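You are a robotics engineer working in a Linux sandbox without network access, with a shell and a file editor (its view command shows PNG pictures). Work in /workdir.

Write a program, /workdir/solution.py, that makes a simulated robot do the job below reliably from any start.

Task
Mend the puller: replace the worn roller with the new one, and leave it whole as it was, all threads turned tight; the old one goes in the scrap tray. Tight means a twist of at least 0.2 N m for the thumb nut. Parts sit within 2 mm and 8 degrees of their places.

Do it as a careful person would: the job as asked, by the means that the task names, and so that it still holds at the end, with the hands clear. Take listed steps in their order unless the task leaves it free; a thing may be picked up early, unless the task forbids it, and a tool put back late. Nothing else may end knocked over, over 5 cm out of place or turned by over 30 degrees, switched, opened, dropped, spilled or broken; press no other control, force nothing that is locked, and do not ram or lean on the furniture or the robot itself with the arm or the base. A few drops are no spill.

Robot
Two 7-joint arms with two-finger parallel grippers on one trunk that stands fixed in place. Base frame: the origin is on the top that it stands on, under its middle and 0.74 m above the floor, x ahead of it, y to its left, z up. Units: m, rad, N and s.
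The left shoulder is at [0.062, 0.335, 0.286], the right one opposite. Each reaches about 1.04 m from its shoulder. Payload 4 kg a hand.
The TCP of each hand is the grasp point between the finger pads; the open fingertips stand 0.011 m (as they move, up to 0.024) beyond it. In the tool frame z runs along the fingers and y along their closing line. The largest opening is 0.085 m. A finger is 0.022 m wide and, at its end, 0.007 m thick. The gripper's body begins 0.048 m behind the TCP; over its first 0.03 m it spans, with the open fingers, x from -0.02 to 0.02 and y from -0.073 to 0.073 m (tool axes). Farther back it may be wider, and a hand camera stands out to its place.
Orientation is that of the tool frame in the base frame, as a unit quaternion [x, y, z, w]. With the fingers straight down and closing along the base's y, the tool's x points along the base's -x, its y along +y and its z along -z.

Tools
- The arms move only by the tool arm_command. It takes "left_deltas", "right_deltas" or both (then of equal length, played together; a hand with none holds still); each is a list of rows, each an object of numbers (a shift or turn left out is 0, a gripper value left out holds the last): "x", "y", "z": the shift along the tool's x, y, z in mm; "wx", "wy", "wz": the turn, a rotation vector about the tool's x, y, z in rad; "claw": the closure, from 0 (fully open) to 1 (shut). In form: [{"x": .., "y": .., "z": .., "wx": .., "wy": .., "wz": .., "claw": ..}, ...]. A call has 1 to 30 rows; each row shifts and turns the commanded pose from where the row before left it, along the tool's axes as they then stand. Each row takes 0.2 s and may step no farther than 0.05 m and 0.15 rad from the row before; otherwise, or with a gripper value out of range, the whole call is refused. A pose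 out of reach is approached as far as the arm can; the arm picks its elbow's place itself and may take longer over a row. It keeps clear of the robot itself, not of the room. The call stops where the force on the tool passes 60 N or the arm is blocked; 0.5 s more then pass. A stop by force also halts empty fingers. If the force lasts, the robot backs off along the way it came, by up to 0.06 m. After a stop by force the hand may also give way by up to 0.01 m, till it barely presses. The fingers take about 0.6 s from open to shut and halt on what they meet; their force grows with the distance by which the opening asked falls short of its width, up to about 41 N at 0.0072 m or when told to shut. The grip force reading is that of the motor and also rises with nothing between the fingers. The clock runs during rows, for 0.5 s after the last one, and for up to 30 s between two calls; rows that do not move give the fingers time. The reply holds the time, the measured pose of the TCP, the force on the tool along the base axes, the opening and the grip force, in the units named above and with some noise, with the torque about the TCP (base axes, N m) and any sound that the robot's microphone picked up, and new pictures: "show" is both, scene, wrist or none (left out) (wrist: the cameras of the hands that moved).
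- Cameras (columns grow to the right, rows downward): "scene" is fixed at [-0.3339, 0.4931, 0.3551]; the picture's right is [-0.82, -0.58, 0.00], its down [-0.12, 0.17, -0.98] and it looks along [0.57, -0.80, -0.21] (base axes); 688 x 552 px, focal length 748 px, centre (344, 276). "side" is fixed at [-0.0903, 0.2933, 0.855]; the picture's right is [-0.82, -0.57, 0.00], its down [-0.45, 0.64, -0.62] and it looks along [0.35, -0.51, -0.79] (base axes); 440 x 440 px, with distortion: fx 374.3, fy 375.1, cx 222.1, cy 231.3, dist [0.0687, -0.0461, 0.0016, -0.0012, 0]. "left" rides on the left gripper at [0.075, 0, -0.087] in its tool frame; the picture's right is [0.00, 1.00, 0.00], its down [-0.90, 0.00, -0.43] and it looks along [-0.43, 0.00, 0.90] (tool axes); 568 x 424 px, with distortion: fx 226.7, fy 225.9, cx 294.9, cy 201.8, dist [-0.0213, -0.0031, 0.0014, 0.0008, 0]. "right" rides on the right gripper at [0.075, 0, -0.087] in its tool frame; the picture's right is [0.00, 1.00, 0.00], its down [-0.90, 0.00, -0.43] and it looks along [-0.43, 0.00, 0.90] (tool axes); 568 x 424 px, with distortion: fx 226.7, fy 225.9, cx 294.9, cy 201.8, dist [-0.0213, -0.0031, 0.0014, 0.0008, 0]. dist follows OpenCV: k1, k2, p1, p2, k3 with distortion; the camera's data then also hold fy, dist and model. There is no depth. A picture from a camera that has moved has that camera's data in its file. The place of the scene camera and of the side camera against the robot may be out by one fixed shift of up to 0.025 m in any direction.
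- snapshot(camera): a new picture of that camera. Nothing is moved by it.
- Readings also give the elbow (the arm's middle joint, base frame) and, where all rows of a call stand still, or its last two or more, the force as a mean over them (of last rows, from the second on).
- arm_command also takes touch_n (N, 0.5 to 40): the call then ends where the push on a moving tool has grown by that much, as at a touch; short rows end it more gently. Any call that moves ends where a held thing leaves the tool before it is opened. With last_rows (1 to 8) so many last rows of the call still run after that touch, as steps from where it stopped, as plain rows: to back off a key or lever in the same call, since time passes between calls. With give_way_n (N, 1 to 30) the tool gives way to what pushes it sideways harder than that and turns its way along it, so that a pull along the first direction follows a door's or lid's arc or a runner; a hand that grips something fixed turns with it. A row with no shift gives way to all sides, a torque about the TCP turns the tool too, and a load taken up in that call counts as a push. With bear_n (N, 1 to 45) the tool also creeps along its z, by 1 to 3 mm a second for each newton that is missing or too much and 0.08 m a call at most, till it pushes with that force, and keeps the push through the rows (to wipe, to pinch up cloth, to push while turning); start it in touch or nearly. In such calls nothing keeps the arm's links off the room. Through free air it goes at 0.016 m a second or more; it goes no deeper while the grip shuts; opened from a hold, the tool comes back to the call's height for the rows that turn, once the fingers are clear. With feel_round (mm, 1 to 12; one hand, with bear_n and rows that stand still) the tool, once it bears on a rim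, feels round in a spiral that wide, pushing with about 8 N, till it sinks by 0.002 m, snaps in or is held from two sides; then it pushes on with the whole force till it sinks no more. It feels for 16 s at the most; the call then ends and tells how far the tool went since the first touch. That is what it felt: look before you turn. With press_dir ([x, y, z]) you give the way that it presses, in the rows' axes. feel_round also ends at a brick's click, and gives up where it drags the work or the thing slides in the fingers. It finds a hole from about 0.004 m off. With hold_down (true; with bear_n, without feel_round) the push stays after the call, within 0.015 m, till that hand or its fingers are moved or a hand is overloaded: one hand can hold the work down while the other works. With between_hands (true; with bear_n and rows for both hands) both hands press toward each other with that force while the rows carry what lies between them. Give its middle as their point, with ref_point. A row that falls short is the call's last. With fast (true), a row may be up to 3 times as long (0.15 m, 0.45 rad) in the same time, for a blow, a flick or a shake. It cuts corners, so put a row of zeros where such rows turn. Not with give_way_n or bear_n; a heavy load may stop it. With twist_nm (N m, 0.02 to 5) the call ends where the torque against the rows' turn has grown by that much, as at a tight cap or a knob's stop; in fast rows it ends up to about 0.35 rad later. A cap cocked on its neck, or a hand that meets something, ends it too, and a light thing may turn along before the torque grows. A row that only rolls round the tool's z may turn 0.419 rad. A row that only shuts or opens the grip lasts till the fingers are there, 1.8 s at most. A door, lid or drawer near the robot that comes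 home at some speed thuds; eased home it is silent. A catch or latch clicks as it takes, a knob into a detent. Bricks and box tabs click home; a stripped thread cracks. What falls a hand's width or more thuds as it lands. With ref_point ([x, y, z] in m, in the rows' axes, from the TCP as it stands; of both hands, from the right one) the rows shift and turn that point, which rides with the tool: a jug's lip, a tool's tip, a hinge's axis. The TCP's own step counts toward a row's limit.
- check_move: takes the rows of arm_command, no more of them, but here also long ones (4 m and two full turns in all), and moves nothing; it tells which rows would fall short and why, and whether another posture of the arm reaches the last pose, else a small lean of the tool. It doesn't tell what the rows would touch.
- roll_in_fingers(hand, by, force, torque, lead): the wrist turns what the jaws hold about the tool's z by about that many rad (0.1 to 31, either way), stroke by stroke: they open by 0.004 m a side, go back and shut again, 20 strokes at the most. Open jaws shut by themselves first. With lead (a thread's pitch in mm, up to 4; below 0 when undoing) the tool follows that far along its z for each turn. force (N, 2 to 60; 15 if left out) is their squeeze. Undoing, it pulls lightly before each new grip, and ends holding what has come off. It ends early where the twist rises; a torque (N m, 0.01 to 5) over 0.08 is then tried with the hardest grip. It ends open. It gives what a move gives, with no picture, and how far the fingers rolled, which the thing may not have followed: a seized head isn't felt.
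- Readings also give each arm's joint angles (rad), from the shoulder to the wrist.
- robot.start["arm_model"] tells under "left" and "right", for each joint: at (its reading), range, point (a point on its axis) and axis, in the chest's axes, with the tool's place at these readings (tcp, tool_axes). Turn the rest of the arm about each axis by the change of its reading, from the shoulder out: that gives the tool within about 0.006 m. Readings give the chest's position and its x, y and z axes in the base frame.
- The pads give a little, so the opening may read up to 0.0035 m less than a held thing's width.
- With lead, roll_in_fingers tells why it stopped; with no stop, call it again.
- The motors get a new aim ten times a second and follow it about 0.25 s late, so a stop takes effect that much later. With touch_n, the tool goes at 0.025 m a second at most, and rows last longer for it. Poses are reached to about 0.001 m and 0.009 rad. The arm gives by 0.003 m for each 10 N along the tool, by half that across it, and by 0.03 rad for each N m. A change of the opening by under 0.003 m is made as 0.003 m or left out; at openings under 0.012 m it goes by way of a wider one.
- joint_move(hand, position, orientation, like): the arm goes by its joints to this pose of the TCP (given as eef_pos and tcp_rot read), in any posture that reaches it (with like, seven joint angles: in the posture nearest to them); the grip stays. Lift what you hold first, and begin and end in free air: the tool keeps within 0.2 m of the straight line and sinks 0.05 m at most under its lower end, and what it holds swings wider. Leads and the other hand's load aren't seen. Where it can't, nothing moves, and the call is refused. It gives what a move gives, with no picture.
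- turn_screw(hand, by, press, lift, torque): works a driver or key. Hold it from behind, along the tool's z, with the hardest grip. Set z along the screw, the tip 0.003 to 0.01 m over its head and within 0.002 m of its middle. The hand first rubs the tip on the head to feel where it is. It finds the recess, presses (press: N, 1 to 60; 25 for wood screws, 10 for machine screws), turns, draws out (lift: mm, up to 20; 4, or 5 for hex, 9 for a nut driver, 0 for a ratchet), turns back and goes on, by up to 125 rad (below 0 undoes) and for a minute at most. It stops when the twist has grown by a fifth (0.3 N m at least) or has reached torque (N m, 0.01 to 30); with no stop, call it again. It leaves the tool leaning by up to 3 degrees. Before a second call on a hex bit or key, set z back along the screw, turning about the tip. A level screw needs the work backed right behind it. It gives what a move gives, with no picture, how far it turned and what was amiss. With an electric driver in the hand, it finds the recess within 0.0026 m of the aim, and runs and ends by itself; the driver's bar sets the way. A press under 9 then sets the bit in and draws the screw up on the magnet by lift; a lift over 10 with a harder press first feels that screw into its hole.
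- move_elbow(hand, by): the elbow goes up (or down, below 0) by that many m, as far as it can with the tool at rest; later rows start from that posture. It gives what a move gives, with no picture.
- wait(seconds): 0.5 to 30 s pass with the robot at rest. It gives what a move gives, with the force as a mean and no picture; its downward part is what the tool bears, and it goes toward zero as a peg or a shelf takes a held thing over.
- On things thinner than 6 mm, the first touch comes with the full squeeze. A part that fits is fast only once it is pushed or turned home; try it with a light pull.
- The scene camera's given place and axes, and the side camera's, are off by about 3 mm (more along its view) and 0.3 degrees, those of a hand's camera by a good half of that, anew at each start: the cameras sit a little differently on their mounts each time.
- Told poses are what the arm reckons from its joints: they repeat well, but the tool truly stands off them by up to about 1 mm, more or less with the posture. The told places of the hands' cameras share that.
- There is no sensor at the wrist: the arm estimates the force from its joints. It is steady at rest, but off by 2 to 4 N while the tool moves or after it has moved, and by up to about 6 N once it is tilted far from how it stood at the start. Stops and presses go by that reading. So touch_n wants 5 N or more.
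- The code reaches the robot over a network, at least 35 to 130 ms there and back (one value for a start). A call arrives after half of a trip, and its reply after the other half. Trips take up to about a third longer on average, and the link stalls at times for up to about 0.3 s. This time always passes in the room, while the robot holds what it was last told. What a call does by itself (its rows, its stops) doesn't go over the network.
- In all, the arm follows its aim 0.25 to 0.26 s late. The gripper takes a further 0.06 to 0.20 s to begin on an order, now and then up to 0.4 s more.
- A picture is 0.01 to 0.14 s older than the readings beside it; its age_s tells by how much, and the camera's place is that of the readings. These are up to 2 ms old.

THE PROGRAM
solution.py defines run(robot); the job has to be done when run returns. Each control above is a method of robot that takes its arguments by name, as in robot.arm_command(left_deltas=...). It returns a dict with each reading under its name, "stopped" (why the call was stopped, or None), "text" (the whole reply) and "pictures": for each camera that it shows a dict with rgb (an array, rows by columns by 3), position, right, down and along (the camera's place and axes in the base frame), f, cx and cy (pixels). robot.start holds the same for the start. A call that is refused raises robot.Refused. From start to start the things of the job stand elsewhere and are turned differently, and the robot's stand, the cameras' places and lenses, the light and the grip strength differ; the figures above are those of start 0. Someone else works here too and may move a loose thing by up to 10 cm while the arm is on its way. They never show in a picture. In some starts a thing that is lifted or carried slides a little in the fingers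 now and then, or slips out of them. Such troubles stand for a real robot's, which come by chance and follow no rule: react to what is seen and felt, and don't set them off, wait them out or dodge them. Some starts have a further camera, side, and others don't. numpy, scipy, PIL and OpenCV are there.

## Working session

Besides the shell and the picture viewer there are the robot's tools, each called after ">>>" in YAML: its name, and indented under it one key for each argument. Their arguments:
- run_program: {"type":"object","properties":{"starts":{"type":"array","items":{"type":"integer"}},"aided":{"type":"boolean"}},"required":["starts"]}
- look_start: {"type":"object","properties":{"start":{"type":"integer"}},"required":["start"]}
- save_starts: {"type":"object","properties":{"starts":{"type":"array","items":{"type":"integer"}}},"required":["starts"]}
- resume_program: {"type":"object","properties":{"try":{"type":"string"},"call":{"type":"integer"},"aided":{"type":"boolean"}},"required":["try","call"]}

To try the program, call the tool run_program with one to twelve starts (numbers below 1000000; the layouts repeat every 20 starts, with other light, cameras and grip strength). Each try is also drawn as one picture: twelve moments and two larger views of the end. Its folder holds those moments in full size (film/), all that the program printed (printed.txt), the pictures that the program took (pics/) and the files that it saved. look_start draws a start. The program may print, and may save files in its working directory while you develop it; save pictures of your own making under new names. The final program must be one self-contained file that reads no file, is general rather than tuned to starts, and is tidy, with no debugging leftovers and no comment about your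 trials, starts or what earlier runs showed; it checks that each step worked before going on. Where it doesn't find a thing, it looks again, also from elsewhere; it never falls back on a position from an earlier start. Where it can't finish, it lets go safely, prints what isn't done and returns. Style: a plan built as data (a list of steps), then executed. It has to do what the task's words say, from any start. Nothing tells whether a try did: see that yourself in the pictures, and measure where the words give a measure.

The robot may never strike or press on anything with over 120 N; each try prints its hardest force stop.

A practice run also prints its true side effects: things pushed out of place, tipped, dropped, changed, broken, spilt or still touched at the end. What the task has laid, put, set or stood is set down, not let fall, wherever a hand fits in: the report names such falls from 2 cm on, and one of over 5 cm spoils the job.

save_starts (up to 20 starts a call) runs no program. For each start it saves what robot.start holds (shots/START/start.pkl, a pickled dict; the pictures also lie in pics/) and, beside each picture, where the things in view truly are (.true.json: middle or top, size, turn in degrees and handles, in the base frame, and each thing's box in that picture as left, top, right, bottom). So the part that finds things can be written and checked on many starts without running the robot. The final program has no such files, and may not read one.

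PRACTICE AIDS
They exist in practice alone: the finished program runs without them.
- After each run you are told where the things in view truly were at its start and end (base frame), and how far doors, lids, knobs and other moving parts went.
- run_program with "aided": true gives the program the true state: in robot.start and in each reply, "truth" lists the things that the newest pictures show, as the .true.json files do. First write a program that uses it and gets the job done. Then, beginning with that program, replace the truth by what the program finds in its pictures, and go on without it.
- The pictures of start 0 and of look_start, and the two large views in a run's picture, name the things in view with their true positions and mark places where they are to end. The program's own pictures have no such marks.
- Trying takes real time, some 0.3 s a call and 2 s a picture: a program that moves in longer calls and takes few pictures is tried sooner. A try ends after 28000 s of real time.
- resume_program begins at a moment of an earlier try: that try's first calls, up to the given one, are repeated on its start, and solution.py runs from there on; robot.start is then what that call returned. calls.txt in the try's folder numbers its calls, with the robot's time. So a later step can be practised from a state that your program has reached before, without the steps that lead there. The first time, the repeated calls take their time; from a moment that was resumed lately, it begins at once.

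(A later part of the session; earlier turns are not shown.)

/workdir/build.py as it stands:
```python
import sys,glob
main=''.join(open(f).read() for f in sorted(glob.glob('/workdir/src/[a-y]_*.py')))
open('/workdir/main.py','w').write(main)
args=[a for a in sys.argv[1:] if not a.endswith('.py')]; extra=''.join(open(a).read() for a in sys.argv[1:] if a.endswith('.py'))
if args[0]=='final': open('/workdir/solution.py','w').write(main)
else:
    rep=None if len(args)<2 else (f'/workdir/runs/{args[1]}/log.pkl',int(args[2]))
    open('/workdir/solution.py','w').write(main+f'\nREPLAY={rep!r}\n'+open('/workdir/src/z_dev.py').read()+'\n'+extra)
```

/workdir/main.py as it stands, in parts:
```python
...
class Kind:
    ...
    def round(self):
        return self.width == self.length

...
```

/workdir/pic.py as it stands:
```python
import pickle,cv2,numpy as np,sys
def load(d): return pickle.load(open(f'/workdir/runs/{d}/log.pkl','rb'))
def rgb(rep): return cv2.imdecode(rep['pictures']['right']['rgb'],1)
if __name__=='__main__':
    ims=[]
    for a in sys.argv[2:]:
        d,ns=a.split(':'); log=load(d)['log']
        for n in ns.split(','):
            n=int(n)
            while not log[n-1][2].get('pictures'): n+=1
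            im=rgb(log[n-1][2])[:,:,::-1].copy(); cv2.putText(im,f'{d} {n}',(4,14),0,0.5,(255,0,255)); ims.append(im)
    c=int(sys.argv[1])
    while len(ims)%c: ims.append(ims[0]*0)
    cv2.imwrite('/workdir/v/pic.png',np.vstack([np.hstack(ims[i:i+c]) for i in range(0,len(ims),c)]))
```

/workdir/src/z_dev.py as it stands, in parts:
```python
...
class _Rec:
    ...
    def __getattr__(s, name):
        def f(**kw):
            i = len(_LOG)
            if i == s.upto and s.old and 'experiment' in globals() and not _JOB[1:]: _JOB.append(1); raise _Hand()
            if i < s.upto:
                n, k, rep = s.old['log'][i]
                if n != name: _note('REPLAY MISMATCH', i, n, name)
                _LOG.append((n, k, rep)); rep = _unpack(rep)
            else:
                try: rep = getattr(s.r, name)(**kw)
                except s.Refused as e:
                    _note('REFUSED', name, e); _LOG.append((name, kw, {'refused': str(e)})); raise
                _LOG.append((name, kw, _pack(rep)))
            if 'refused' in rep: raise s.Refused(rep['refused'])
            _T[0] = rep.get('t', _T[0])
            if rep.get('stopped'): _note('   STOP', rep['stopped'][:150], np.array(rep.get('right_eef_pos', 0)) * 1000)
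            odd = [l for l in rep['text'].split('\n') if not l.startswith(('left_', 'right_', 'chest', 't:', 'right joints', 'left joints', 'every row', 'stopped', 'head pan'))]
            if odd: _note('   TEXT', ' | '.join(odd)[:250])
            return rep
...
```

```bash
cd /workdir; awk -F'[][ ]' '$2>=119' runs/017_start61/notes.txt | grep -v "roll \|   match\|   fit" | cut -c1-230 | head -150
```

```text
[119 t299]   locate gear cover True [170.6  -0.8   8. ] truth [170.  -1.   4.] yaw -83.0 tilt 0
[122 t318]   best [170.6  -0.8  31.9] [-90.   0.] of 19
[124 t323]    STOP stopped in row 15 (right hand): the force on the tool changed by as much as was asked; the commanded pose now lies on the row's line, as far along as  [170.6  -0.6  31.8]
[124 t323]   push [170.6  -0.8  27.9] off [-0.   0.2  3.9] F [-0.4, -0.2, 0.8]
[125 t326] TROUBLE there is no room for the hand
[127 t330] STEP take_off gear cover
[128 t330]   best [121.6   0.7 220. ] [-90.   0.] of 754
[130 t332]   sightings gear cover [array([115.6,   0.7,   8. ])]
[131 t332]   best [115.6   0.7 140. ] [-90.   0.] of 693
[134 t336]   locate gear cover True [115.6   0.4   8. ] truth [115.   0.   4.] yaw -83.0 tilt 0
[137 t338]   best [115.6   0.4  31.9] [-150.    0.] of 8
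[140 t345]    STOP stopped in row 15 (right hand): the force on the tool changed by as much as was asked; the commanded pose now lies on the row's line, as far along as  [115.2   0.5  31.8]
[140 t345]   push [115.6   0.4  27.9] off [-0.4  0.1  3.9] F [-0.2, -1.0, 1.1]
[141 t347] TROUBLE there is no room for the hand
[143 t351] STEP take_off gear cover
[144 t351]   best [139.    1.3 220. ] [-90.   0.] of 810
[147 t355]   sightings gear cover [array([143. ,  -2.7,   8. ])]
[148 t355]   best [143.   -2.7 140. ] [-90.   0.] of 786
[150 t358]   locate gear cover True [142.   -3.6   8. ] truth [142.  -4.   4.] yaw -81.0 tilt 0
[152 t359]   best [142.   -3.6  23.2] [-81.4   0. ] of 12
[155 t362]   locate gear cover True [142.1  -3.5   8. ] truth [142.  -4.   4.] yaw -81.0 tilt 0
[158 t366]   hold gear cover [ 0.4  0.  14.8] lean 0 op 0.0439 grip 38.5
[160 t367]   best [152.  -10.4  22.8] [-90.   0.] of 1893
[163 t372]   push [152.  -10.4  21.8] off [0.  0.  0.9] F [0.6, -1.0, 2.1]
[166 t375]   locate gear cover True [151.7  -9.8   8. ] truth [152. -10.   4.] yaw -90.0 tilt 0
[166 t375] STEP take_off right spacer
[171 t382]   hold right spacer [ 0.1  0.  13.5] lean 0 op 0.0153 grip 38.7
[173 t384]   best [323.  133.9  27.5] [-90.   0.] of 1718
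[176 t391]   push [323.  133.9  26.5] off [0.2 0.4 0.6] F [-1.0, -0.6, 1.2]
[179 t394]   locate right spacer True [323.4 134.5  14. ] truth [323. 134.   7.] yaw -90.0 tilt 0
[179 t394] STEP take_off left spacer
[184 t400]   hold left spacer [ 0.   0.  12.7] lean 0 op 0.0153 grip 39.0
[186 t402]   best [ 278.  -109.    26.7] [-90.   0.] of 1652
[189 t408]   push [ 278.  -109.    25.7] off [-0.2 -0.2  0.7] F [0.6, -1.1, 3.5]
[192 t411]   locate left spacer True [ 278.  -108.8   14. ] truth [ 278. -110.    7.] yaw -90.0 tilt 0
[192 t411] STEP take_off small gear
[197 t418]   hold small gear [ 0.3  0.  15. ] lean 0 op 0.0258 grip 38.5
[199 t420]   best [341.  169.7  25. ] [-90.   0.] of 1405
[202 t426]   push [341.  169.7  24. ] off [ 0.4 -0.4  1. ] F [-0.5, -1.6, 1.6]
[205 t429]   locate small gear True [341.7 169.6  10. ] truth [341. 169.   5.] yaw -90.0 tilt 0
[205 t429] STEP take_off large gear
[210 t437]   hold large gear [-0.6 -0.  14.9] lean 0 op 0.036 grip 38.8
[212 t439]   best [214.6 143.4  24.9] [-45.   0.] of 1152
[215 t445]   push [214.6 143.4  23.9] off [ 0.  -0.3  0.9] F [0.4, -0.9, 3.0]
[218 t448]   locate large gear True [214.5 142.7  10. ] truth [215. 143.   5.] yaw -45.0 tilt 0
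[218 t448] STEP take_off bearing plate
[223 t456]   hold bearing plate [-0.  0. 15.] lean 0 op 0.0439 grip 38.9
[225 t458]   best [143. 161.  23.] [-90.   0.] of 2038
[228 t464]   push [143. 161.  22.] off [0.1 0.1 1.1] F [0.5, -1.7, 2.2]
[231 t467]   locate bearing plate True [143.4 161.2   8. ] truth [143. 161.   4.] yaw -90.0 tilt 0
[231 t467] STEP scrap worn roller
[232 t467]   best [ 366. -290.  140.] [-90.   0.] of 806
[235 t472]   locate scrap tray True [ 367.7 -288.6   28. ] truth [ 370. -290.   14.] yaw -90.0 tilt 0
[240 t482]   hold worn roller [-0.  -0.   9.7] lean 0 op 0.036 grip 38.6
[242 t484]   best [ 367.7 -288.5   43.7] [-45.   0.] of 134
[245 t488]   locate scrap tray True [ 368.5 -289.6   28. ] truth [ 370. -290.   14.] yaw -90.0 tilt 0
[247 t492]   push [ 367.7 -288.5   42.7] off [ 0.2 -0.3  0.8] F [0.3, -0.6, -0.9]
[250 t495]   locate worn roller True [ 367.7 -288.9   34. ] truth [ 367. -289.   19.] yaw -46.0 tilt 0
[250 t495] STEP put_on new roller
[252 t496]   best [380.   94.   34.7] [-45.   0.] of 135
[255 t500]   locate new roller False [380.  94.  30.] truth [392.  29.  15.] yaw -45.0 tilt 0
[255 t500] TROUBLE the new roller is not where it was
[257 t503] STEP put_on new roller
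[258 t503]   best [380.3  94.1 220. ] [-90.   0.] of 904
[261 t507]   sightings new roller [array([392.3,  34.1,  16.5])]
[262 t507]   best [392.3  34.1  80. ] [0. 0.] of 196
[265 t514]   sightings new roller [array([388.3,  32.1,  16.5])]
[266 t514]   best [388.3  32.1 150. ] [-120.    0.] of 107
[271 t524]    posture 0.89 [392.7  29.4  30. ] [-0.  0.] [('roller', [0.392, 0.029, 0.015], -45.0, 0)]
[273 t525]   best [392.7  29.4  34.7] [0. 0.] of 38
[276 t530]   locate new roller True [392.   29.3  30. ] truth [392.  29.  15.] yaw -45.0 tilt 0
[279 t534]   hold new roller [ 0.  -0.   4.5] lean 0 op 0.0347 grip 39.2
[287 t547]   push [240.2  40.1  47.5] off [-0.  -0.1  1.3] F [-0.3, -1.9, 4.3]
[289 t550] STEP put_on bearing plate
[291 t550]   best [143.4 161.2  23.2] [-89.9   0. ] of 12
[295 t556]   locate bearing plate True [143.3 161.    8. ] truth [143. 161.   4.] yaw -90.0 tilt 0
[298 t560]   hold bearing plate [ 0.2  0.  15.2] lean 0 op 0.0439 grip 39.2
[310 t573]   play [array([240.8,  25. ]), array([241.2,  25.1]), array([239.4,  24.9]), array([240.4,  25.9]), array([240.7,  24.2]), array([240.8,  25. ])] [240.3  25.1]
[311 t576]   push [240.3  25.1  67.2] off [-0.3  0.3  1. ] F [0.1, -1.3, 2.2]
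[313 t578] STEP put_on large gear
[315 t579]   best [214.5 142.7  24.7] [-60.   0.] of 100
[318 t582]   locate large gear True [214.3 142.8  10. ] truth [215. 143.   5.] yaw -45.0 tilt 0
[321 t586]   hold large gear [-0.3 -0.  15.3] lean 0 op 0.0347 grip 39.0
[329 t595]   push [240.2  40.5  77.3] off [ 0.1 -0.2  1.2] F [0.2, -1.7, 3.3]
[331 t598] STEP put_on small gear
[333 t598]   best [341.7 169.6  25.6] [-90.   0.] of 216
[336 t602]   locate small gear True [341.7 169.7  10. ] truth [341. 169.   5.] yaw -90.0 tilt 0
[339 t605]   hold small gear [ 0.3 -0.  15.4] lean 0 op 0.0258 grip 38.5
[348 t615]   push [240.2   7.8  77.4] off [0.3 0.3 1.3] F [-0.1, -2.8, 3.1]
[350 t617] STEP put_on left spacer
[352 t618]   best [ 278.  -108.8   27.1] [-90.   0.] of 189
[355 t622]   locate left spacer True [ 278.2 -109.    14. ] truth [ 278. -110.    7.] yaw -90.0 tilt 0
[358 t625]   hold left spacer [-0.1  0.  13.3] lean 0 op 0.0153 grip 38.8
[365 t634]   push [240.2  85.2  79.3] off [-0.2 -0.2  1.1] F [-0.2, -0.7, 2.1]
[367 t636] STEP put_on right spacer
[369 t637]   best [323.4 134.5  27.1] [-90.   0.] of 221
[372 t640]   locate right spacer True [323.1 134.7  14. ] truth [323. 134.   7.] yaw -90.0 tilt 0
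[375 t644]   hold right spacer [-0.  -0.  12.9] lean 0 op 0.0153 grip 38.6
[382 t653]   push [240.2 -34.8  78.9] off [-0.4  0.1  1.1] F [-0.1, -0.9, 4.2]
[384 t655] STEP put_on gear cover
[386 t656]   best [151.7  -9.8  23.2] [-90.2   0. ] of 12
[389 t659]   locate gear cover True [151.8  -9.8   8. ] truth [152. -10.   4.] yaw -90.0 tilt 0
[392 t663]   hold gear cover [ 0.6  0.  15.6] lean 0 op 0.0439 grip 38.5
[404 t676]   play [array([240.3,  24.5]), array([241. ,  24.9]), array([239.3,  24.4]), array([239.2,  25.7]), array([240.2,  23.8]), array([240.4,  24.6])] [240.2  24.8]
[405 t678]    STOP stopped in row 5 (right hand): the force on the tool changed by as much as was asked; the commanded pose now lies on the row's line, as far along as t [240.7  25.1  97.4]
[405 t678]   push [240.2  24.8  89.6] off [0.5 0.3 7.8] F [-1.1, 0.1, -1.6]
[406 t689]    STOP stopped in row 3 (right hand): it sank and bears again, or is held from two sides; the commanded pose is now the measured one [240.3  23.6  90. ]
[406 t689]    TEXT the right tool went since the first touch: [-0.0003, -0.0015, -0.0051]
[406 t689]   feel [240.3  23.6  90. ]
[407 t690]   push [240.2  24.8  89.6] off [ 0.6 -0.3  2.3] F [0.5, -3.6, 4.4]
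[409 t692] STEP put_on left thumb nut
[411 t694]   best [332.6 -90.9  26.6] [-90.   0.] of 180
[414 t697]   locate left thumb nut True [332.6 -90.9  15. ] truth [332. -91.   8.] yaw 55.0 tilt 0
[417 t700]   hold left thumb nut [-0.2  0.  11.4] lean 0 op 0.0255 grip 39.1
[424 t708]   push [240.2  85.4 108.1] off [ 0.2 -0.2  1. ] F [0.5, -1.0, 0.3]
[426 t710] STEP screw_tight left thumb nut
[433 t721]   free False [ 0.1 -0.1] [0.9, -8.1, 0.2]
[458 t800]    STOP stopped in row 3 (right hand): the torque grew by the amount asked; the commanded pose is now the measured one [240.1  84.9 102.3]
[474 t819]   tighten True [-0.03, 0.1, 0.07, 0.38, 0.28, 0.45, 0.54, 0.23, 0.28, 0.33, 0.14, -0.06, 0.2]
[476 t821] STEP put_on right thumb nut
[478 t822]   best [224.2 -90.9  26.6] [-90.   0.] of 71
[481 t826]   locate right thumb nut True [224.  -90.7  15. ] truth [224. -91.   8.] yaw 55.0 tilt 0
[484 t829]   hold right thumb nut [-0.1 -0.  11.8] lean 0 op 0.0255 grip 38.7
[491 t836]   push [240.2 -34.7 108.5] off [-0.   0.3  0.9] F [-1.2, 0.0, 0.7]
[493 t838] STEP screw_tight right thumb nut
[500 t849]   free False [0. 0.] [0.9, -8.8, 0.5]
[525 t928]    STOP stopped in row 4 (right hand): the torque grew by the amount asked; the commanded pose is now the measured one [240.1 -34.9 101.6]
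[541 t946]   tighten True [-0.08, -0.02, -0.07, 0.08, 0.35, 0.52, 0.46, 0.37, 0.26, 0.09, 0.03, -0.05, 0.18]
[543 t949] STEP check_work
[544 t949]   best [ 368.5 -289.6  140. ] [-90.   0.] of 802
[547 t954]   locate scrap tray True [ 370.3 -288.7   28. ] truth [ 370. -290.   14.] yaw -90.0 tilt 0
[548 t954]   best [ 367.7 -288.9  140. ] [-90.   0.] of 805
[550 t956]   locate worn roller True [ 367.9 -288.8   34. ] truth [ 367. -289.   19.] yaw -46.0 tilt 0
[551 t956]   best [240.2  25.2 140. ] [-90.   0.] of 934
[553 t959] STEP withdraw
```

```bash
cd /workdir && python3 build.py dev 016_start60 149 exp/drops.py && echo ok
```

```text
ok
```

>>> resume_program:
  try: "016_start60"
  call: 149
  aided: true

```text
start 60: the program ran to its end; ended at 1489 s after 868 calls; force stops 1, the hardest at 157 N; side effects: tension leaflet was pushed out of place; picture: runs/018_start60/film.png
truly, at the start (base frame, m): roller middle [0.101, -0.23, 0.015], turned -30.0 degrees; knurled wheel middle [0.14, 0.008, 0.029], turned -90.0 degrees; bearing plate middle [0.14, 0.025, 0.049], turned -90.0 degrees; large gear middle [0.14, 0.04, 0.058], turned -90.0 degrees; gear cover middle [0.14, 0.025, 0.071], turned -90.0 degrees; spacer middle [0.14, 0.085, 0.06], turned -90.0 degrees; thumb nut middle [0.14, 0.085, 0.082], turned -90.0 degrees; thumb nut middle [0.14, -0.035, 0.082], turned -90.0 degrees; worn roller middle [0.14, 0.04, 0.029], turned -90.0 degrees; scrap top [0.27, -0.29, 0.004], turned -90.0 degrees; elastic puller leaflet middle [0.429, -0.115, 0.133], turned -90.0 degrees; scrap tray middle [0.27, -0.29, 0.014], turned -90.0 degrees
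truly, at the end (base frame, m): roller middle [0.101, -0.23, 0.015], turned -30.0 degrees; knurled wheel middle [0.14, 0.008, 0.029], turned -90.0 degrees; bearing plate middle [0.062, 0.134, 0.004], turned -90.0 degrees; large gear middle [0.233, -0.145, 0.005], turned -90.0 degrees; small gear middle [0.125, 0.143, 0.005], turned -46.0 degrees; gear cover middle [0.287, 0.134, 0.004], turned -90.0 degrees; spacer middle [0.179, -0.109, 0.007], turned 30.0 degrees; spacer middle [0.098, -0.082, 0.007], turned -90.0 degrees; thumb nut middle [0.224, 0.152, 0.008], turned 55.0 degrees; thumb nut middle [0.518, 0.075, 0.011], turned -88.0 degrees; worn roller middle [0.265, -0.287, 0.019], turned -46.0 degrees; scrap top [0.27, -0.29, 0.004], turned -90.0 degrees; tension unit leaflet middle [0.422, 0.539, 0.133], turned -98.0 degrees; elastic puller leaflet middle [0.501, -0.14, 0.133], turned -111.0 degrees; scrap tray middle [0.27, -0.29, 0.014], turned -90.0 degrees
take_off: the left spacer is not between the fingers
take_off: there is no room for the hand
take_off: there is no room for the hand
drop: the right thumb nut is nowhere to be seen
drop: there is no room for the hand
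drop: the right thumb nut is nowhere to be seen
drop: the right thumb nut is nowhere to be seen
drop: there is no room for the hand
drop: the right thumb nut is nowhere to be seen
drop: there is no room for the hand
drop: the right thumb nut is nowhere to be seen
drop: the right thumb nut is nowhere to be seen
drop: the right thumb nut is nowhere to be seen
Not done: drop right thumb nut lean; drop left spacer lean; drop new roller lean; drop left thumb nut lean; drop small gear lean; drop right spacer high; put_on new roller; put_on bearing plate; put_on large gear; put_on small gear; drop left spacer puller; put_on left spacer; put_on right spacer; put_on gear cover; put_on left thumb nut; screw_tight left thumb nut; drop right thumb nut puller; put_on right thumb nut; screw_tight right thumb nut; check_work; withdraw
```

```bash
cd /workdir && awk -F'[][ ]' '$2>=147' runs/018_start60/notes.txt | grep -v "roll \|   match\|   fit" | cut -c1-200 | awk 'NR<=45' ; echo ...; grep -n "DROP\|STOP\|REFUSED\|TEXT" runs/018_start60/notes.txt | cut -c1-260 | tail -20
```

```text
[147 t336]   best [187.5 -92.1  80. ] [-150.    0.] of 321
[149 t340]    posture 0.72 [188.5 -92.5  15.5] [58.9 90. ] [('spacer', [0.188, -0.092, 0.008], -33.0, 90)]
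[152 t363]   best [188.5 -92.5  39.4] [-165.    0.] of 19
[155 t368]    STOP stopped in row 15 (right hand): the force on the tool changed by as much as was asked; the commanded pose now lies on the row's line, as far along as  [188.4 -93.1  39.1]
[155 t368]   push [188.5 -92.5  35.4] off [-0.1 -0.6  3.7] F [1.1, 0.2, 1.8]
[156 t371]    TEXT right hand out of reach, approached as far as the arm can: row 9 (row 9: joint 4 at its end (1 is at the shoulder); short by 0.0 m and 0.0 rad)
[156 t371] TROUBLE there is no room for the hand
[158 t374] STEP take_off left spacer
[159 t374]   best [ 189.2 -132.4  220. ] [-90.   0.] of 816
[162 t379]   sightings left spacer [array([191.2, -97.4,   7.4]), array([165.2, -60.4,   7.4]), array([ 96.2, -27.4,   7.4]), array([89.2, 19.6,  7.4])]
[163 t379]   best [191.2 -97.4  80. ] [-90.   0.] of 660
[166 t384]   sightings left spacer [array([190.2, -96.4,   7.4]), array([216.2, -89.4,   7.4]), array([166.2, -72.4,   7.4])]
[167 t384]   best [190.2 -96.4  80. ] [-150.    0.] of 312
[169 t387]    posture 0.71 [191.9 -97.   15.5] [53.5 90. ] [('spacer', [0.192, -0.097, 0.008], -36.0, 90)]
[172 t390]   best [191.9 -97.   39.4] [-90.   0.] of 19
[175 t396]    STOP stopped in row 15 (right hand): the force on the tool changed by as much as was asked; the commanded pose now lies on the row's line, as far along as  [191.7 -97.2  38.9]
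[175 t396]   push [191.9 -97.   35.4] off [-0.2 -0.2  3.5] F [0.4, 0.9, 1.4]
[176 t399]    STOP stopped in row 10 (right hand): the force on the tool passed its limit at 157 N (the readings are from after the stop); the commanded pose is now the  [ 181.9 -153.3   39.4]
[176 t399]    TEXT stops so far: 1, the hardest at 157 N
[176 t399] TROUBLE there is no room for the hand
[177 t400]    TEXT stops so far: 1, the hardest at 157 N
[178 t402]    TEXT stops so far: 1, the hardest at 157 N
[178 t402] STEP take_off left spacer
[179 t402]   best [ 181.9 -153.3  220. ] [-90.   0.] of 770
[180 t403]    TEXT stops so far: 1, the hardest at 157 N
[181 t404]    TEXT stops so far: 1, the hardest at 157 N
[182 t405]    TEXT stops so far: 1, the hardest at 157 N
[182 t405]   sightings left spacer [array([ 193.9, -158.3,    7.4]), array([164.9, -59.3,   7.4]), array([90.9, -1.3,  7.4]), array([ 94.9, -30.3,   7.4])]
[183 t405]   best [ 193.9 -158.3  115. ] [-90.   0.] of 471
[184 t406]    TEXT stops so far: 1, the hardest at 157 N
[185 t407]    TEXT stops so far: 1, the hardest at 157 N
[186 t408]    TEXT stops so far: 1, the hardest at 157 N
[186 t408]   sightings left spacer [array([ 192.9, -158.3,    7.4])]
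[187 t408]   best [ 192.9 -158.3  115. ] [-150.    0.] of 200
[188 t410]    TEXT stops so far: 1, the hardest at 157 N
[189 t411]    TEXT stops so far: 1, the hardest at 157 N
[189 t411]    posture 0.76 [ 194.1 -158.5   15.5] [60.7 90. ] [('spacer', [0.194, -0.159, 0.008], -30.0, 90)]
[190 t413]    TEXT stops so far: 1, the hardest at 157 N
[191 t413]   best [ 201.4 -145.5   27.7] [-119.3  -35. ] of 5
[192 t414]    TEXT stops so far: 1, the hardest at 157 N
[193 t415]    TEXT stops so far: 1, the hardest at 157 N
[194 t418]    TEXT stops so far: 1, the hardest at 157 N
[195 t419]    TEXT stops so far: 1, the hardest at 157 N
[195 t419]   hold left spacer [ 4.6  0.  20.9] lean 45 op 0.016 grip 40.8
[196 t420]    TEXT stops so far: 1, the hardest at 157 N
...
1860:[992 t1457]    TEXT stops so far: 1, the hardest at 157 N
1861:[993 t1458]    TEXT stops so far: 1, the hardest at 157 N
1863:[994 t1459]    TEXT stops so far: 1, the hardest at 157 N
1865:[996 t1462]    TEXT stops so far: 1, the hardest at 157 N
1866:[997 t1463]    TEXT stops so far: 1, the hardest at 157 N
1868:[998 t1464]    TEXT stops so far: 1, the hardest at 157 N
1870:[1000 t1466]    TEXT stops so far: 1, the hardest at 157 N
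1871:[1001 t1467]    TEXT stops so far: 1, the hardest at 157 N
1874:[1003 t1470]    TEXT stops so far: 1, the hardest at 157 N
1875:[1004 t1472]    TEXT stops so far: 1, the hardest at 157 N
1876:[1005 t1474]    TEXT stops so far: 1, the hardest at 157 N
1879:[1007 t1476]    TEXT stops so far: 1, the hardest at 157 N
1880:[1008 t1477]    TEXT stops so far: 1, the hardest at 157 N
1911:[1010 t1480]    TEXT stops so far: 1, the hardest at 157 N
1912:[1011 t1483]    TEXT stops so far: 1, the hardest at 157 N
1913:[1012 t1483]    TEXT stops so far: 1, the hardest at 157 N
1916:[1014 t1485]    TEXT stops so far: 1, the hardest at 157 N
1917:[1015 t1486]    TEXT stops so far: 1, the hardest at 157 N
1921:[1016 t1487]    TEXT stops so far: 1, the hardest at 157 N
1923:[1017 t1489]    TEXT stops so far: 1, the hardest at 157 N
```

View /workdir/runs/018_start60/film.png

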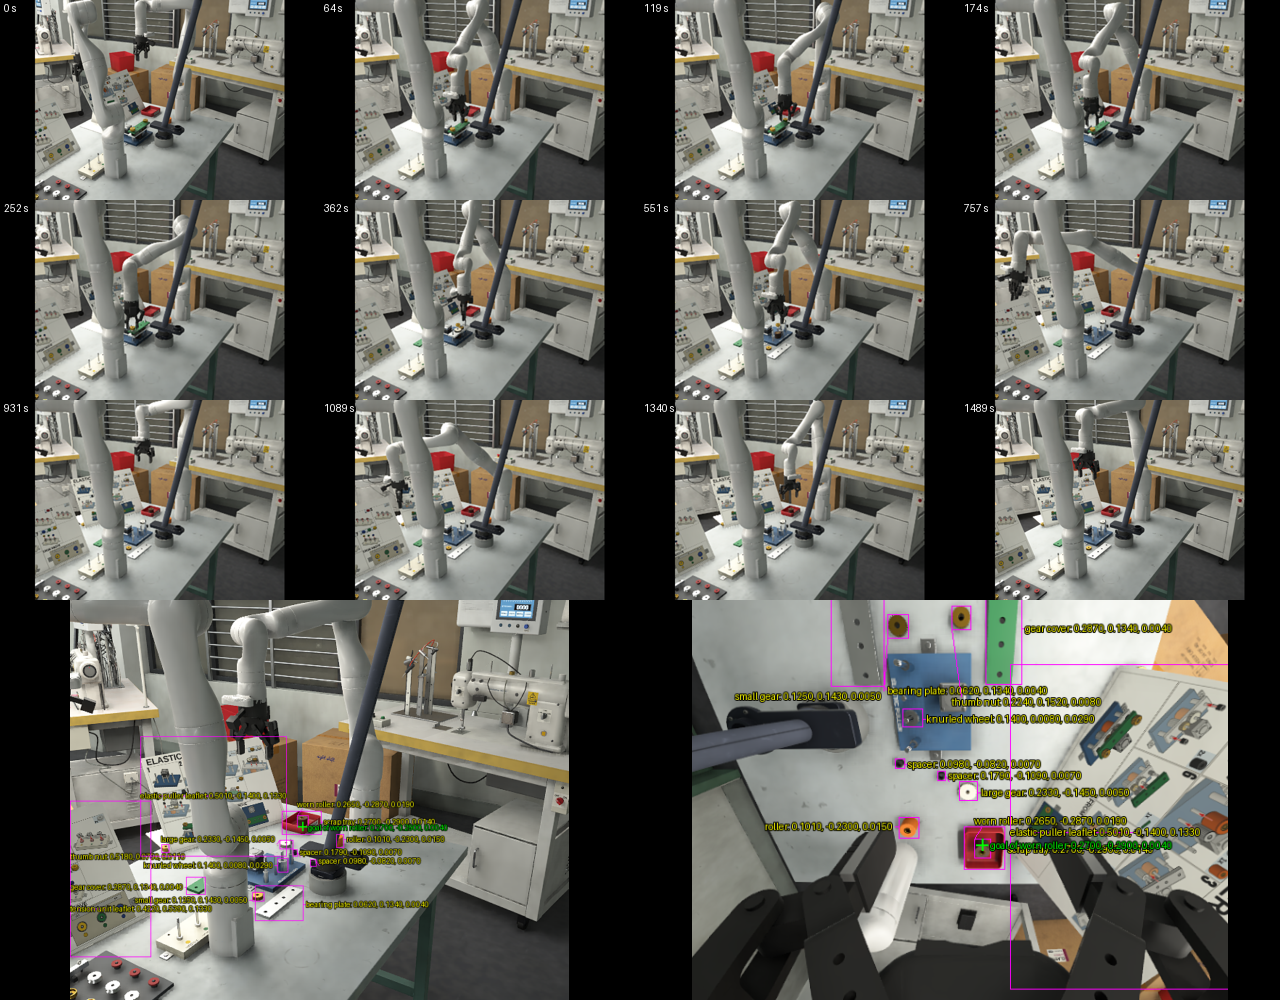

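```bash
cd /workdir && sed -i "s/'stopped', 'head pan'))/'stopped', 'head pan', 'stops so far'))/" src/z_dev.py && grep -v "stops so far" runs/018_start60/notes.txt | awk -F'[][ ]' '$2>=195' | grep -v "roll \|   match\|   fit" | cut -c1-170 | awk 'NR<=16 || /DROP/{f=1} f' | awk 'NR<=16{print;next} /STEP drop/{g=1} g&&n++<70' 
```

```text
[195 t419]   hold left spacer [ 4.6  0.  20.9] lean 45 op 0.016 grip 40.8
[197 t420]   best [ 19.9 158.1  26.6] [-45.  45.] of 409
[203 t434]   push [ 19.9 158.1  25.6] off [-0.3  0.3  1.6] F [-0.4, 0.5, 2.5]
[206 t436]   best [  8. 170. 220.] [-60.   0.] of 660
[209 t441]   sightings left spacer [array([  9. , 170. ,   7.4]), array([105. , 257. ,   7.4]), array([104. , 280. ,   7.4]), array([ -6. , 333. ,   7.4])]
[210 t441]   best [  9. 170.  80.] [-60.   0.] of 658
[212 t444]   sightings left spacer [array([  8. , 170. ,   7.4])]
[213 t444]   best [  8. 170.  80.] [-150.    0.] of 303
[219 t456]    posture 0.92 [  8.9 169.2  14. ] [0. 0.] [('spacer', [0.009, 0.169, 0.007], 45.0, 0)]
[221 t457]   best [  8.9 169.2  27.1] [-75.   0.] of 218
[227 t466]   locate left spacer True [  8.5 169.3  14. ] truth [  9. 169.   7.] yaw 45.0 tilt 0
[230 t470]   hold left spacer [-0.1 -0.  13.5] lean 0 op 0.016 grip 40.3
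[232 t471]   best [ 179.  -108.9   27.5] [-90.   0.] of 728
[238 t480]   push [ 179.  -108.9   26.5] off [-0.  -0.1  1. ] F [-0.5, 0.1, 4.7]
[241 t483]   locate left spacer True [ 179.4 -109.    14. ] truth [ 179. -109.    7.] yaw 30.0 tilt 0
[241 t483] STEP take_off small gear
[301 t569] STEP drop right thumb nut lean
[303 t570]   best [232.8 -90.8  26.6] [-90.   0.] of 135
[306 t574]   locate right thumb nut True [232.9 -90.8  15. ] truth [233. -91.   8.] yaw 56.0 tilt 0
[309 t577]   hold right thumb nut [ 0.1 -0.  12. ] lean 0 op 0.0256 grip 40.9
[311 t578]   best [437.7 118.2  55.9] [-225.   55.] of 1
[314 t587] DROP right thumb nut lean [437.7 118.2  55.9]
[317 t592] STEP take_off right thumb nut
[318 t592]   best [437.4 117.2 220. ] [-90.   0.] of 805
[321 t598]   sightings right thumb nut [array([463.4,  84.2,  10.2]), array([557.4, 265.2,  10.2]), array([558.4,  86.2,  10.2])]
[322 t598]   best [463.4  84.2  80. ] [-105.    0.] of 293
[325 t602]   sightings right thumb nut []
[328 t604]   best [437.4 -52.8 310. ] [-90.   0.] of 316
[331 t609]   sightings right thumb nut [array([561.4, 103.2,  10.2]), array([546.4,  34.2,  10.2]), array([498.4,  16.2,  10.2]), array([552.4,  14.2,  10.2])]
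[333 t610]   best [437.4 287.2 240. ] [-90.  25.] of 182
[337 t619]   best [337.4 117.2 200. ] [-90.   0.] of 903
[340 t622]   best [537.4 117.2 200. ] [-30.   0.] of 454
[343 t626]   sightings right thumb nut [array([511.4,  81.2,  10.2]), array([559.4,  81.2,  10.2]), array([557.4, 224.2,  10.2]), array([556.4, 206.2,  10.2])]
[344 t626]   best [511.4  81.2 150. ] [-30.   0.] of 134
[347 t630]   sightings right thumb nut [array([505.4,  86.2,  10.2])]
[348 t630]   best [505.4  86.2 150. ] [-135.    0.] of 60
[352 t636]    posture 0.41 [509.3  83.7  26. ] [63.6 90. ] [('thumb nut', [0.509, 0.075, 0.011], -87.0, 0)]
[354 t638]   best [ 300. -200.  330.] [-90.   0.] of 894
[357 t644]   sightings right thumb nut [array([ 267. , -284. ,   14.2]), array([  83. , -243. ,   10.2]), array([ 105. , -239. ,   10.2])]
[358 t644]   best [ 267. -284.  119.] [-90.   0.] of 363
[361 t648]   sightings right thumb nut [array([ 267. , -282. ,   14.2]), array([ 268. , -309. ,   14.2])]
[362 t648]   best [ 267. -282.  119.] [-30.   0.] of 43
[364 t651]    posture 0.33 [ 267.9 -282.4   19. ] [0. 0.] [('worn roller', [0.265, -0.287, 0.019], -46.0, 0), ('scrap tray', [0.27, -0.29, 0.014], -90.0, 0)]
[365 t651]   best [  83. -243.   80.] [-90. -35.] of 42
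[370 t660]   sightings right thumb nut [array([ 108. , -242. ,   10.2]), array([ 108. , -268. ,   10.2])]
[371 t660]   best [ 108. -242.   80.] [-150.  -35.] of 17
[373 t664]    posture 0.30 [ 111.1 -240.8   26. ] [122.3  90. ] [('roller', [0.101, -0.23, 0.015], -30.0, 0)]
[374 t664]   best [ 105. -239.   80.] [-90. -30.] of 71
[376 t667]   sightings right thumb nut [array([ 101. , -264. ,   10.2])]
[379 t670]   best [240. -20. 330.] [-90.   0.] of 942
[382 t674]   sightings right thumb nut []
[383 t674]   best [240. 170. 330.] [-90.   0.] of 766
[385 t677]   sightings right thumb nut [array([299. , 317. ,  10.2]), array([317. , 318. ,  10.2]), array([306. , 354. ,  10.2])]
[386 t677]   best [299. 317. 150.] [-15.   0.] of 54
[390 t683]   sightings right thumb nut [array([299. , 313. ,  10.2]), array([302. , 342. ,  10.2])]
[391 t683]   best [299. 313. 150.] [-135.    0.] of 9
[395 t692]    posture 0.42 [298.8 314.9  26. ] [72.4 90. ] []
[396 t692]   best [317. 318. 150.] [ 0. -5.] of 16
[400 t704]   sightings right thumb nut [array([292. , 315. ,  10.2]), array([336. , 343. ,  10.2]), array([326. , 309. ,  10.2]), array([292. , 343. ,  10.2])]
[405 t709]   best [140.  40. 330.] [-90.   0.] of 839
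[409 t715]   sightings right thumb nut []
[410 t715]   best [ 140. -100.  330.] [-90.   0.] of 789
[412 t718]   sightings right thumb nut [array([  92. , -232. ,   10.2]), array([ 110. , -232. ,   10.2])]
[412 t718] TROUBLE the right thumb nut is nowhere to be seen
[412 t718] TROUBLE the right thumb nut is nowhere to be seen
[413 t719] STEP drop right thumb nut lean
[413 t719] STEP take_off right thumb nut
[414 t719]   best [437.4 117.2 220. ] [-90.   0.] of 805
[417 t725]   sightings right thumb nut [array([508.4,  79.2,  10.2]), array([557.4, 266.2,  10.2]), array([557.4,  86.2,  10.2])]
[418 t725]   best [508.4  79.2 150. ] [-135.    0.] of 167
[421 t729]   sightings right thumb nut [array([512.4,  75.2,  10.2])]
[422 t729]   best [512.4  75.2 150. ] [-15.   0.] of 73
[426 t736]    posture 0.55 [514.5  78.   26. ] [251.6  90. ] [('thumb nut', [0.514, 0.075, 0.011], -87.0, 0)]
[428 t739] TROUBLE there is no room for the hand
[428 t739] TROUBLE there is no room for the hand
[429 t740] STEP drop right thumb nut lean
[429 t740] STEP take_off right thumb nut
[430 t740]   best [514.5  78.  220. ] [-90.   0.] of 696
[433 t745]   sightings right thumb nut [array([515.5,  77. ,  10.2]), array([559.5, 190. ,  10.2]), array([560.5,  92. ,  10.2])]
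[434 t745]   best [515.5  77.  115. ] [-30.   0.] of 312
[437 t749]   sightings right thumb nut []
[441 t752]   best [514.5 248.  240. ] [-105.   15.] of 162
[444 t758]   sightings right thumb nut [array([561.5, 217. ,  10.2]), array([561.5, 280. ,  10.2])]
[446 t759]   best [414.5  78.  200. ] [-90.   0.] of 828
[449 t763]   sightings right thumb nut [array([555.5, 221. ,  10.2]), array([556.5,  78. ,  10.2])]
[452 t765]   best [ 300. -200.  330.] [-90.   0.] of 894
```

```bash
cd /workdir && cat > /tmp/q.py <<'E'
import sys; sys.path.insert(0,'/workdir')
from pic import *
np.set_printoptions(suppress=True,precision=3,linewidth=200)
log=load('018_start60')['log']
for i in (154,155,174,175):
    n,k,r=log[i]; print(i+1,n,{a:(b if not a.endswith('deltas') else (len(b),b[0])) for a,b in k.items()}, r['right_eef_pos'], r['right_force'], r['right_joint angles'], r['t'])
last=None
for i,(n,k,r) in enumerate(log):
    for t in r.get('truth') or []:
        if 'leaflet' in t['name']:
            key=(t['name'],tuple(np.round(t['centre'],2)))
            if key not in (last or set()):
                last=(last or set())|{key}; print(i+1,r['t'],key,t['yaw'],r['right_eef_pos'])
E
python3 /tmp/q.py
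```

```text
155 arm_command {'right_deltas': (15, {'x': 0.1, 'y': 0.1, 'z': 4.1, 'wx': 0.0, 'wy': 0.0, 'wz': -0.001}), 'touch_n': 6} [0.1884, -0.0931, 0.0391] [1.1, 0.2, 1.8] [0.77, 0.541, -0.4, 2.412, 0.745, 0.302, -1.58] 368.4
156 arm_command {'right_deltas': (11, {'x': -1.2, 'y': 4.4, 'z': 0.0, 'wx': 0.002, 'wy': -0.0, 'wz': -0.0}), 'bear_n': 8} [0.1892, -0.1324, 0.0276] [1.4, 0.2, -0.6] [0.841, 0.536, -0.194, 2.529, 0.873, 0.131, -1.618] 370.8
175 arm_command {'right_deltas': (15, {'x': -0.0, 'y': -0.1, 'z': 3.8, 'wx': 0.001, 'wy': 0.001, 'wz': -0.001}), 'touch_n': 6} [0.1917, -0.0972, 0.0389] [0.4, 0.9, 1.4] [0.813, 0.525, -0.316, 2.419, 0.639, 0.271, -0.141] 396.4
176 arm_command {'right_deltas': (11, {'x': -4.2, 'y': -1.7, 'z': 0.0, 'wx': 0.001, 'wy': -0.0, 'wz': -0.0}), 'bear_n': 8} [0.1819, -0.1533, 0.0394] [1.8, 0.3, 0.4] [0.773, 0.499, -0.283, 2.525, 0.665, 0.248, -0.126] 398.9
1 1.2 ('elastic puller leaflet', (np.float64(0.43), np.float64(-0.12), np.float64(0.13))) -90.0 [0.3423, -0.3065, 0.3607]
2 3.7 ('tension unit leaflet', (np.float64(0.43), np.float64(0.48), np.float64(0.13))) -90.0 [0.3423, -0.3064, 0.3608]
314 587.4 ('elastic puller leaflet', (np.float64(0.47), np.float64(-0.13), np.float64(0.13))) -102.0 [0.4375, 0.1172, 0.0554]
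324 600.8 ('elastic puller leaflet', (np.float64(0.5), np.float64(-0.14), np.float64(0.13))) -109.0 [0.4638, 0.0835, 0.0792]
336 618.9 ('tension unit leaflet', (np.float64(0.41), np.float64(0.48), np.float64(0.13))) -91.0 [0.4395, 0.2872, 0.2614]
338 620.8 ('tension unit leaflet', (np.float64(0.41), np.float64(0.46), np.float64(0.13))) -102.0 [0.33, 0.113, 0.2507]
881 1321.8 ('tension unit leaflet', (np.float64(0.43), np.float64(0.53), np.float64(0.13))) -97.0 [0.3981, 0.3095, 0.2002]
882 1323.3 ('tension unit leaflet', (np.float64(0.42), np.float64(0.53), np.float64(0.13))) -98.0 [0.3988, 0.3105, 0.2346]
886 1326.6 ('tension unit leaflet', (np.float64(0.42), np.float64(0.54), np.float64(0.13))) -98.0 [0.3985, 0.3098, 0.2844]
```

```bash
cd /workdir && python3 pic.py 2 018_start60:390,395,352,426 && cat > /tmp/q.py <<'E'
import json,glob
seen=set()
for s in range(20):
    out={}
    for f in glob.glob(f'/workdir/shots/{s}/pics/*.true.json')+glob.glob(f'/workdir/shots/{s}/*.true.json'):
        d=json.load(open(f)); d=d if isinstance(d,list) else d.get('things',d)
        for t in d:
            if 'leaflet' in t['name'] or t['name']=='gear cover': out[t['name'][:7]]=(t.get('centre'),t.get('size') if s<2 else '',t.get('yaw'))
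    print(s,out)
E
python3 /tmp/q.py | cut -c1-260; cat mock.py | head -60
```

```text
0 {'gear co': ([0.14, 0.025, 0.071], [0.148, 0.044, 0.008], -90.0), 'elastic': ([0.429, -0.115, 0.133], [0.42, 0.193, 0.265], -90.0)}
1 {'gear co': ([0.24, 0.025, 0.071], [0.148, 0.044, 0.008], -90.0), 'elastic': ([0.533, -0.126, 0.133], [0.42, 0.193, 0.265], -89.0), 'tension': ([0.529, 0.485, 0.133], [0.42, 0.193, 0.265], -90.0)}
2 {'gear co': ([0.19, 0.025, 0.071], '', -90.0), 'elastic': ([0.479, -0.141, 0.133], '', -91.0)}
3 {'gear co': ([0.24, 0.075, 0.071], '', -90.0), 'elastic': ([0.517, -0.108, 0.133], '', -95.0), 'tension': ([0.529, 0.535, 0.133], '', -90.0)}
4 {'gear co': ([0.24, 0.075, 0.071], '', -90.0), 'elastic': ([0.518, -0.076, 0.133], '', -86.0), 'tension': ([0.529, 0.535, 0.133], '', -90.0)}
5 {'gear co': ([0.29, 0.025, 0.071], '', -90.0), 'elastic': ([0.569, -0.067, 0.133], '', -94.0), 'tension': ([0.579, 0.485, 0.133], '', -90.0)}
6 {'gear co': ([0.24, 0.075, 0.071], '', -90.0), 'tension': ([0.529, 0.535, 0.133], '', -90.0), 'elastic': ([0.479, 0.038, 0.133], '', -89.0)}
7 {'gear co': ([0.29, 0.025, 0.071], '', -90.0), 'elastic': ([0.579, -0.115, 0.133], '', -90.0)}
8 {'gear co': ([0.29, 0.025, 0.071], '', -90.0), 'elastic': ([0.569, -0.166, 0.133], '', -91.0), 'tension': ([0.579, 0.485, 0.133], '', -90.0)}
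9 {'gear co': ([0.29, 0.025, 0.071], '', -90.0), 'elastic': ([0.585, -0.035, 0.133], '', -91.0), 'tension': ([0.579, 0.485, 0.133], '', -90.0)}
10 {'gear co': ([0.29, 0.075, 0.071], '', -90.0), 'elastic': ([0.582, -0.031, 0.133], '', -89.0), 'tension': ([0.579, 0.535, 0.133], '', -90.0)}
11 {'gear co': ([0.14, 0.075, 0.071], '', -90.0), 'elastic': ([0.432, -0.099, 0.133], '', -89.0), 'tension': ([0.429, 0.535, 0.133], '', -90.0)}
12 {'gear co': ([0.24, 0.075, 0.071], '', -90.0), 'elastic': ([0.532, -0.063, 0.133], '', -91.0), 'tension': ([0.529, 0.535, 0.133], '', -90.0)}
13 {'gear co': ([0.24, 0.075, 0.071], '', -90.0), 'elastic': ([0.529, -0.065, 0.133], '', -90.0)}
14 {'gear co': ([0.24, 0.025, 0.071], '', -90.0), 'elastic': ([0.511, -0.126, 0.133], '', -89.0)}
15 {'gear co': ([0.14, 0.075, 0.071], '', -90.0), 'elastic': ([0.402, -0.02, 0.133], '', -90.0), 'tension': ([0.429, 0.535, 0.133], '', -90.0)}
16 {'gear co': ([0.14, 0.075, 0.071], '', -90.0), 'elastic': ([0.429, -0.065, 0.133], '', -90.0), 'tension': ([0.429, 0.535, 0.133], '', -90.0)}
17 {'gear co': ([0.19, 0.025, 0.071], '', -90.0), 'elastic': ([0.479, -0.115, 0.133], '', -90.0), 'tension': ([0.479, 0.485, 0.133], '', -90.0)}
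18 {'gear co': ([0.24, 0.075, 0.071], '', -90.0), 'elastic': ([0.529, -0.065, 0.133], '', -90.0), 'tension': ([0.529, 0.535, 0.133], '', -90.0)}
19 {'gear co': ([0.24, 0.075, 0.071], '', -90.0), 'elastic': ([0.53, -0.025, 0.133], '', -91.0), 'tension': ([0.529, 0.535, 0.133], '', -90.0)}
"""Planning-only mock: poses are integrated, perception is replaced by the truth."""
import pickle,sys,time,numpy as np,main as M,drawb
from scipy.spatial.transform import Rotation as Rot
ST=pickle.load(open('shots/0/start.pkl','rb'))
class Robot:
    class Refused(Exception): pass
    def __init__(s):
        s.start=ST; s.p=np.array([0.24,0.0,0.15]); s.R=M.tool_axes([0,0,0,M.HOME_YAW,0]); s.op=0.085; s.job=None; s.trace=[]
    def rep(s,**k):
        return dict(right_eef_pos=s.p.tolist(),right_tcp_rot=Rot.from_matrix(s.R).as_quat(),right_opening=s.op,right_moment=[0,0,0],right_force=[0,0,0],stopped=None,text='ok',**k)
    def arm_command(s,right_deltas,**k):
        assert len(right_deltas)<=30
        for r in right_deltas:
            s.p=s.p+s.R@np.array([r.get(a,0) for a in 'xyz'])/1000; s.R=s.R@Rot.from_rotvec([r.get(a,0) for a in ('wx','wy','wz')]).as_matrix()
            if 'claw' in r: s.op=0.0853*(1-r['claw']) if r['claw']<1 else M.KINDS[s.name].width
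            s.trace.append(s.p.copy())
        return s.rep()
    def check_move(s,right_deltas):
        p,R=s.p.copy(),s.R.copy()
        for r in right_deltas:
            p=p+R@np.array([r.get(a,0) for a in 'xyz'])/1000; R=R@Rot.from_rotvec([r.get(a,0) for a in ('wx','wy','wz')]).as_matrix()
            if np.hypot(*(p[:2]-[0.062,0.335]))<0.125 or np.hypot(*((p+R@[0.075,0,0])[:2]-[0.062,0.335]))<0.095: return dict(text='short')
        return dict(text='ok')
def job_for(v):
    r=Robot(); job=M.Job(r); job.arm.read(r.rep()); job.arm.restart(); b=job.bench; b.bare=v['bare'].copy(); t=v['truth']
    b.puller=M.Place(np.array([*t['gear cover']['centre'][:2],0]),0)
    b.places['new roller']=M.Place(np.array([*t['roller']['centre'][:2],0.03]))
    b.places['scrap tray']=M.Place(np.array([*t['scrap tray']['centre'][:2],0.028]),np.radians(t['scrap tray']['yaw']+90))
    job.seated=set(M.PARTS)-{'new roller'}; b.places.update({n:job.seat(n) for n in job.seated}); b.map_strangers()
    r.p=b.on_puller(0,0,0.125); job.arm.read(r.rep()); job.arm.restart()
    job.arm.view=lambda m:None; job.locate=lambda *a,**k:True; job.check_hold=lambda **k:None; job.middle_of_play=lambda: job.arm.pose[:2]
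    return r,job
def play(k,v):
    r,job=job_for(v); im=None; t0=time.time(); info=[]
    fo=job.first_open
    def f(poses,**kw):
        p=fo(poses,**kw); info.append((r.name,len(poses),np.degrees(p[3:]).round().tolist())); return p
    job.first_open=f
    for action,*things in M.PLAN[3:]:
        if action in("screw_tight","check_work"): continue
        r.name=things[0] if things else None
        if action=='scrap': im=drawb.draw(job.bench,str(k)); n=len(info)
        try: getattr(job,action)(*things)
        except M.Trouble as e:
            print(k,'FAIL',action,things,e); return im if im is not None else drawb.draw(job.bench,str(k)+' FAIL')
    print(k,'ok %.0fs'%(time.time()-t0),'choices',[i[1] for i in info[:10]],'roller',[i[2] for i in info if 'roller' in (i[0] or '')],'zmax %.2f'%max(p[2] for p in r.trace[:-12]))
    return im
if __name__=='__main__':
    B=pickle.load(open('benches.pkl','rb')); ks=[int(a) for a in sys.argv[1:]] or sorted(B)
    drawb.sheet([play(k,B[k]) for k in ks],'v/parked.png')
```

View /workdir/v/pic.png

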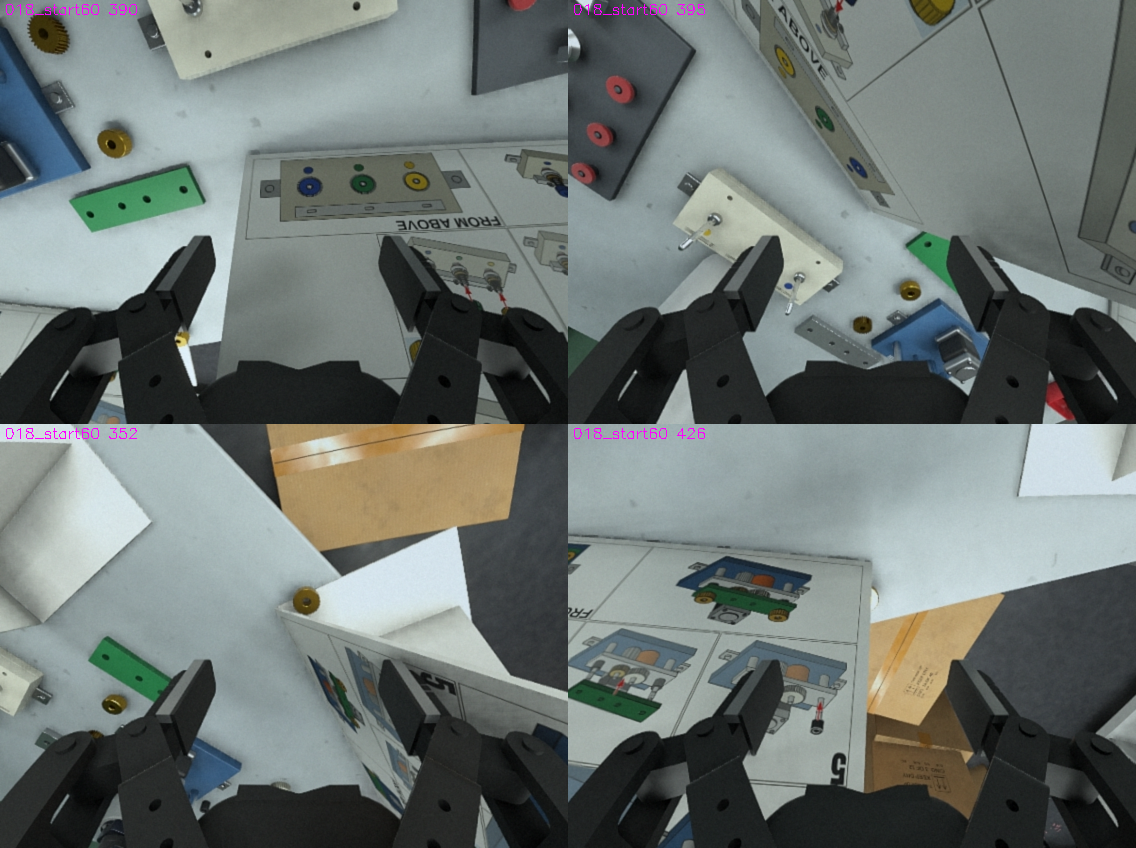

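```bash
cd /workdir && cat drawb.py mk_benches.py | head -70
```

```text
import numpy as np,cv2,main as M
def draw(b,title=''):
    im=np.zeros(b.bare.shape+(3,),np.uint8); im[b.gap>0]=(90,90,90); im[b.bare]=(200,200,200)
    d=b.beside(b.blocks(),b.points); n=len(b.robot)+len(M.PULLER_BLOCKS)
    im[d[...,:len(b.robot)].min(-1)<0]=(0,0,0); im[d[...,len(b.robot):n].min(-1)<0]=(200,100,0)
    for i,name in enumerate(b.places):
        im[d[...,n+i]<0]={'scrap tray':(0,0,220),'new roller':(0,140,255),'gear cover':(0,160,0),'bearing plate':(255,255,120)}.get(name,(200,0,200))
    im=np.ascontiguousarray(im[::-1,::-1][30:,10:-30]); cv2.putText(im,title,(4,14),0,0.5,(0,255,255)); return im
def sheet(ims,out,cols=4):
    while len(ims)%cols: ims.append(np.zeros_like(ims[0]))
    cv2.imwrite(out,np.vstack([np.hstack(ims[i:i+cols]) for i in range(0,len(ims),cols)]))
import pickle,glob,json,numpy as np,main as M
out={}
for d in sorted(glob.glob('runs/009_start*')+glob.glob('runs/010_start*')):
    s=int(d.split('start')[1]); log=pickle.load(open(d+'/log.pkl','rb'))
    b=M.Bench([[0.062,-0.335,0],[0.062,0.335,0]])
    for p in log[:3]: b.bare|=M.View(p,np.array(p['p']),np.zeros(6)).bare_table(b.points)
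    tr={}
    for p in log:
        for t in p['truth'] or []: tr.setdefault(t['name'],t)
    out[s%20]=dict(bare=b.bare,truth=tr)
    print(s,[np.round(p['p'],2).tolist() for p in log[:3]],list(tr)[:0])
pickle.dump(out,open('benches.pkl','wb'))
print(out[0]['truth']['scrap tray'], out[0]['truth']['elastic puller leaflet'])
```

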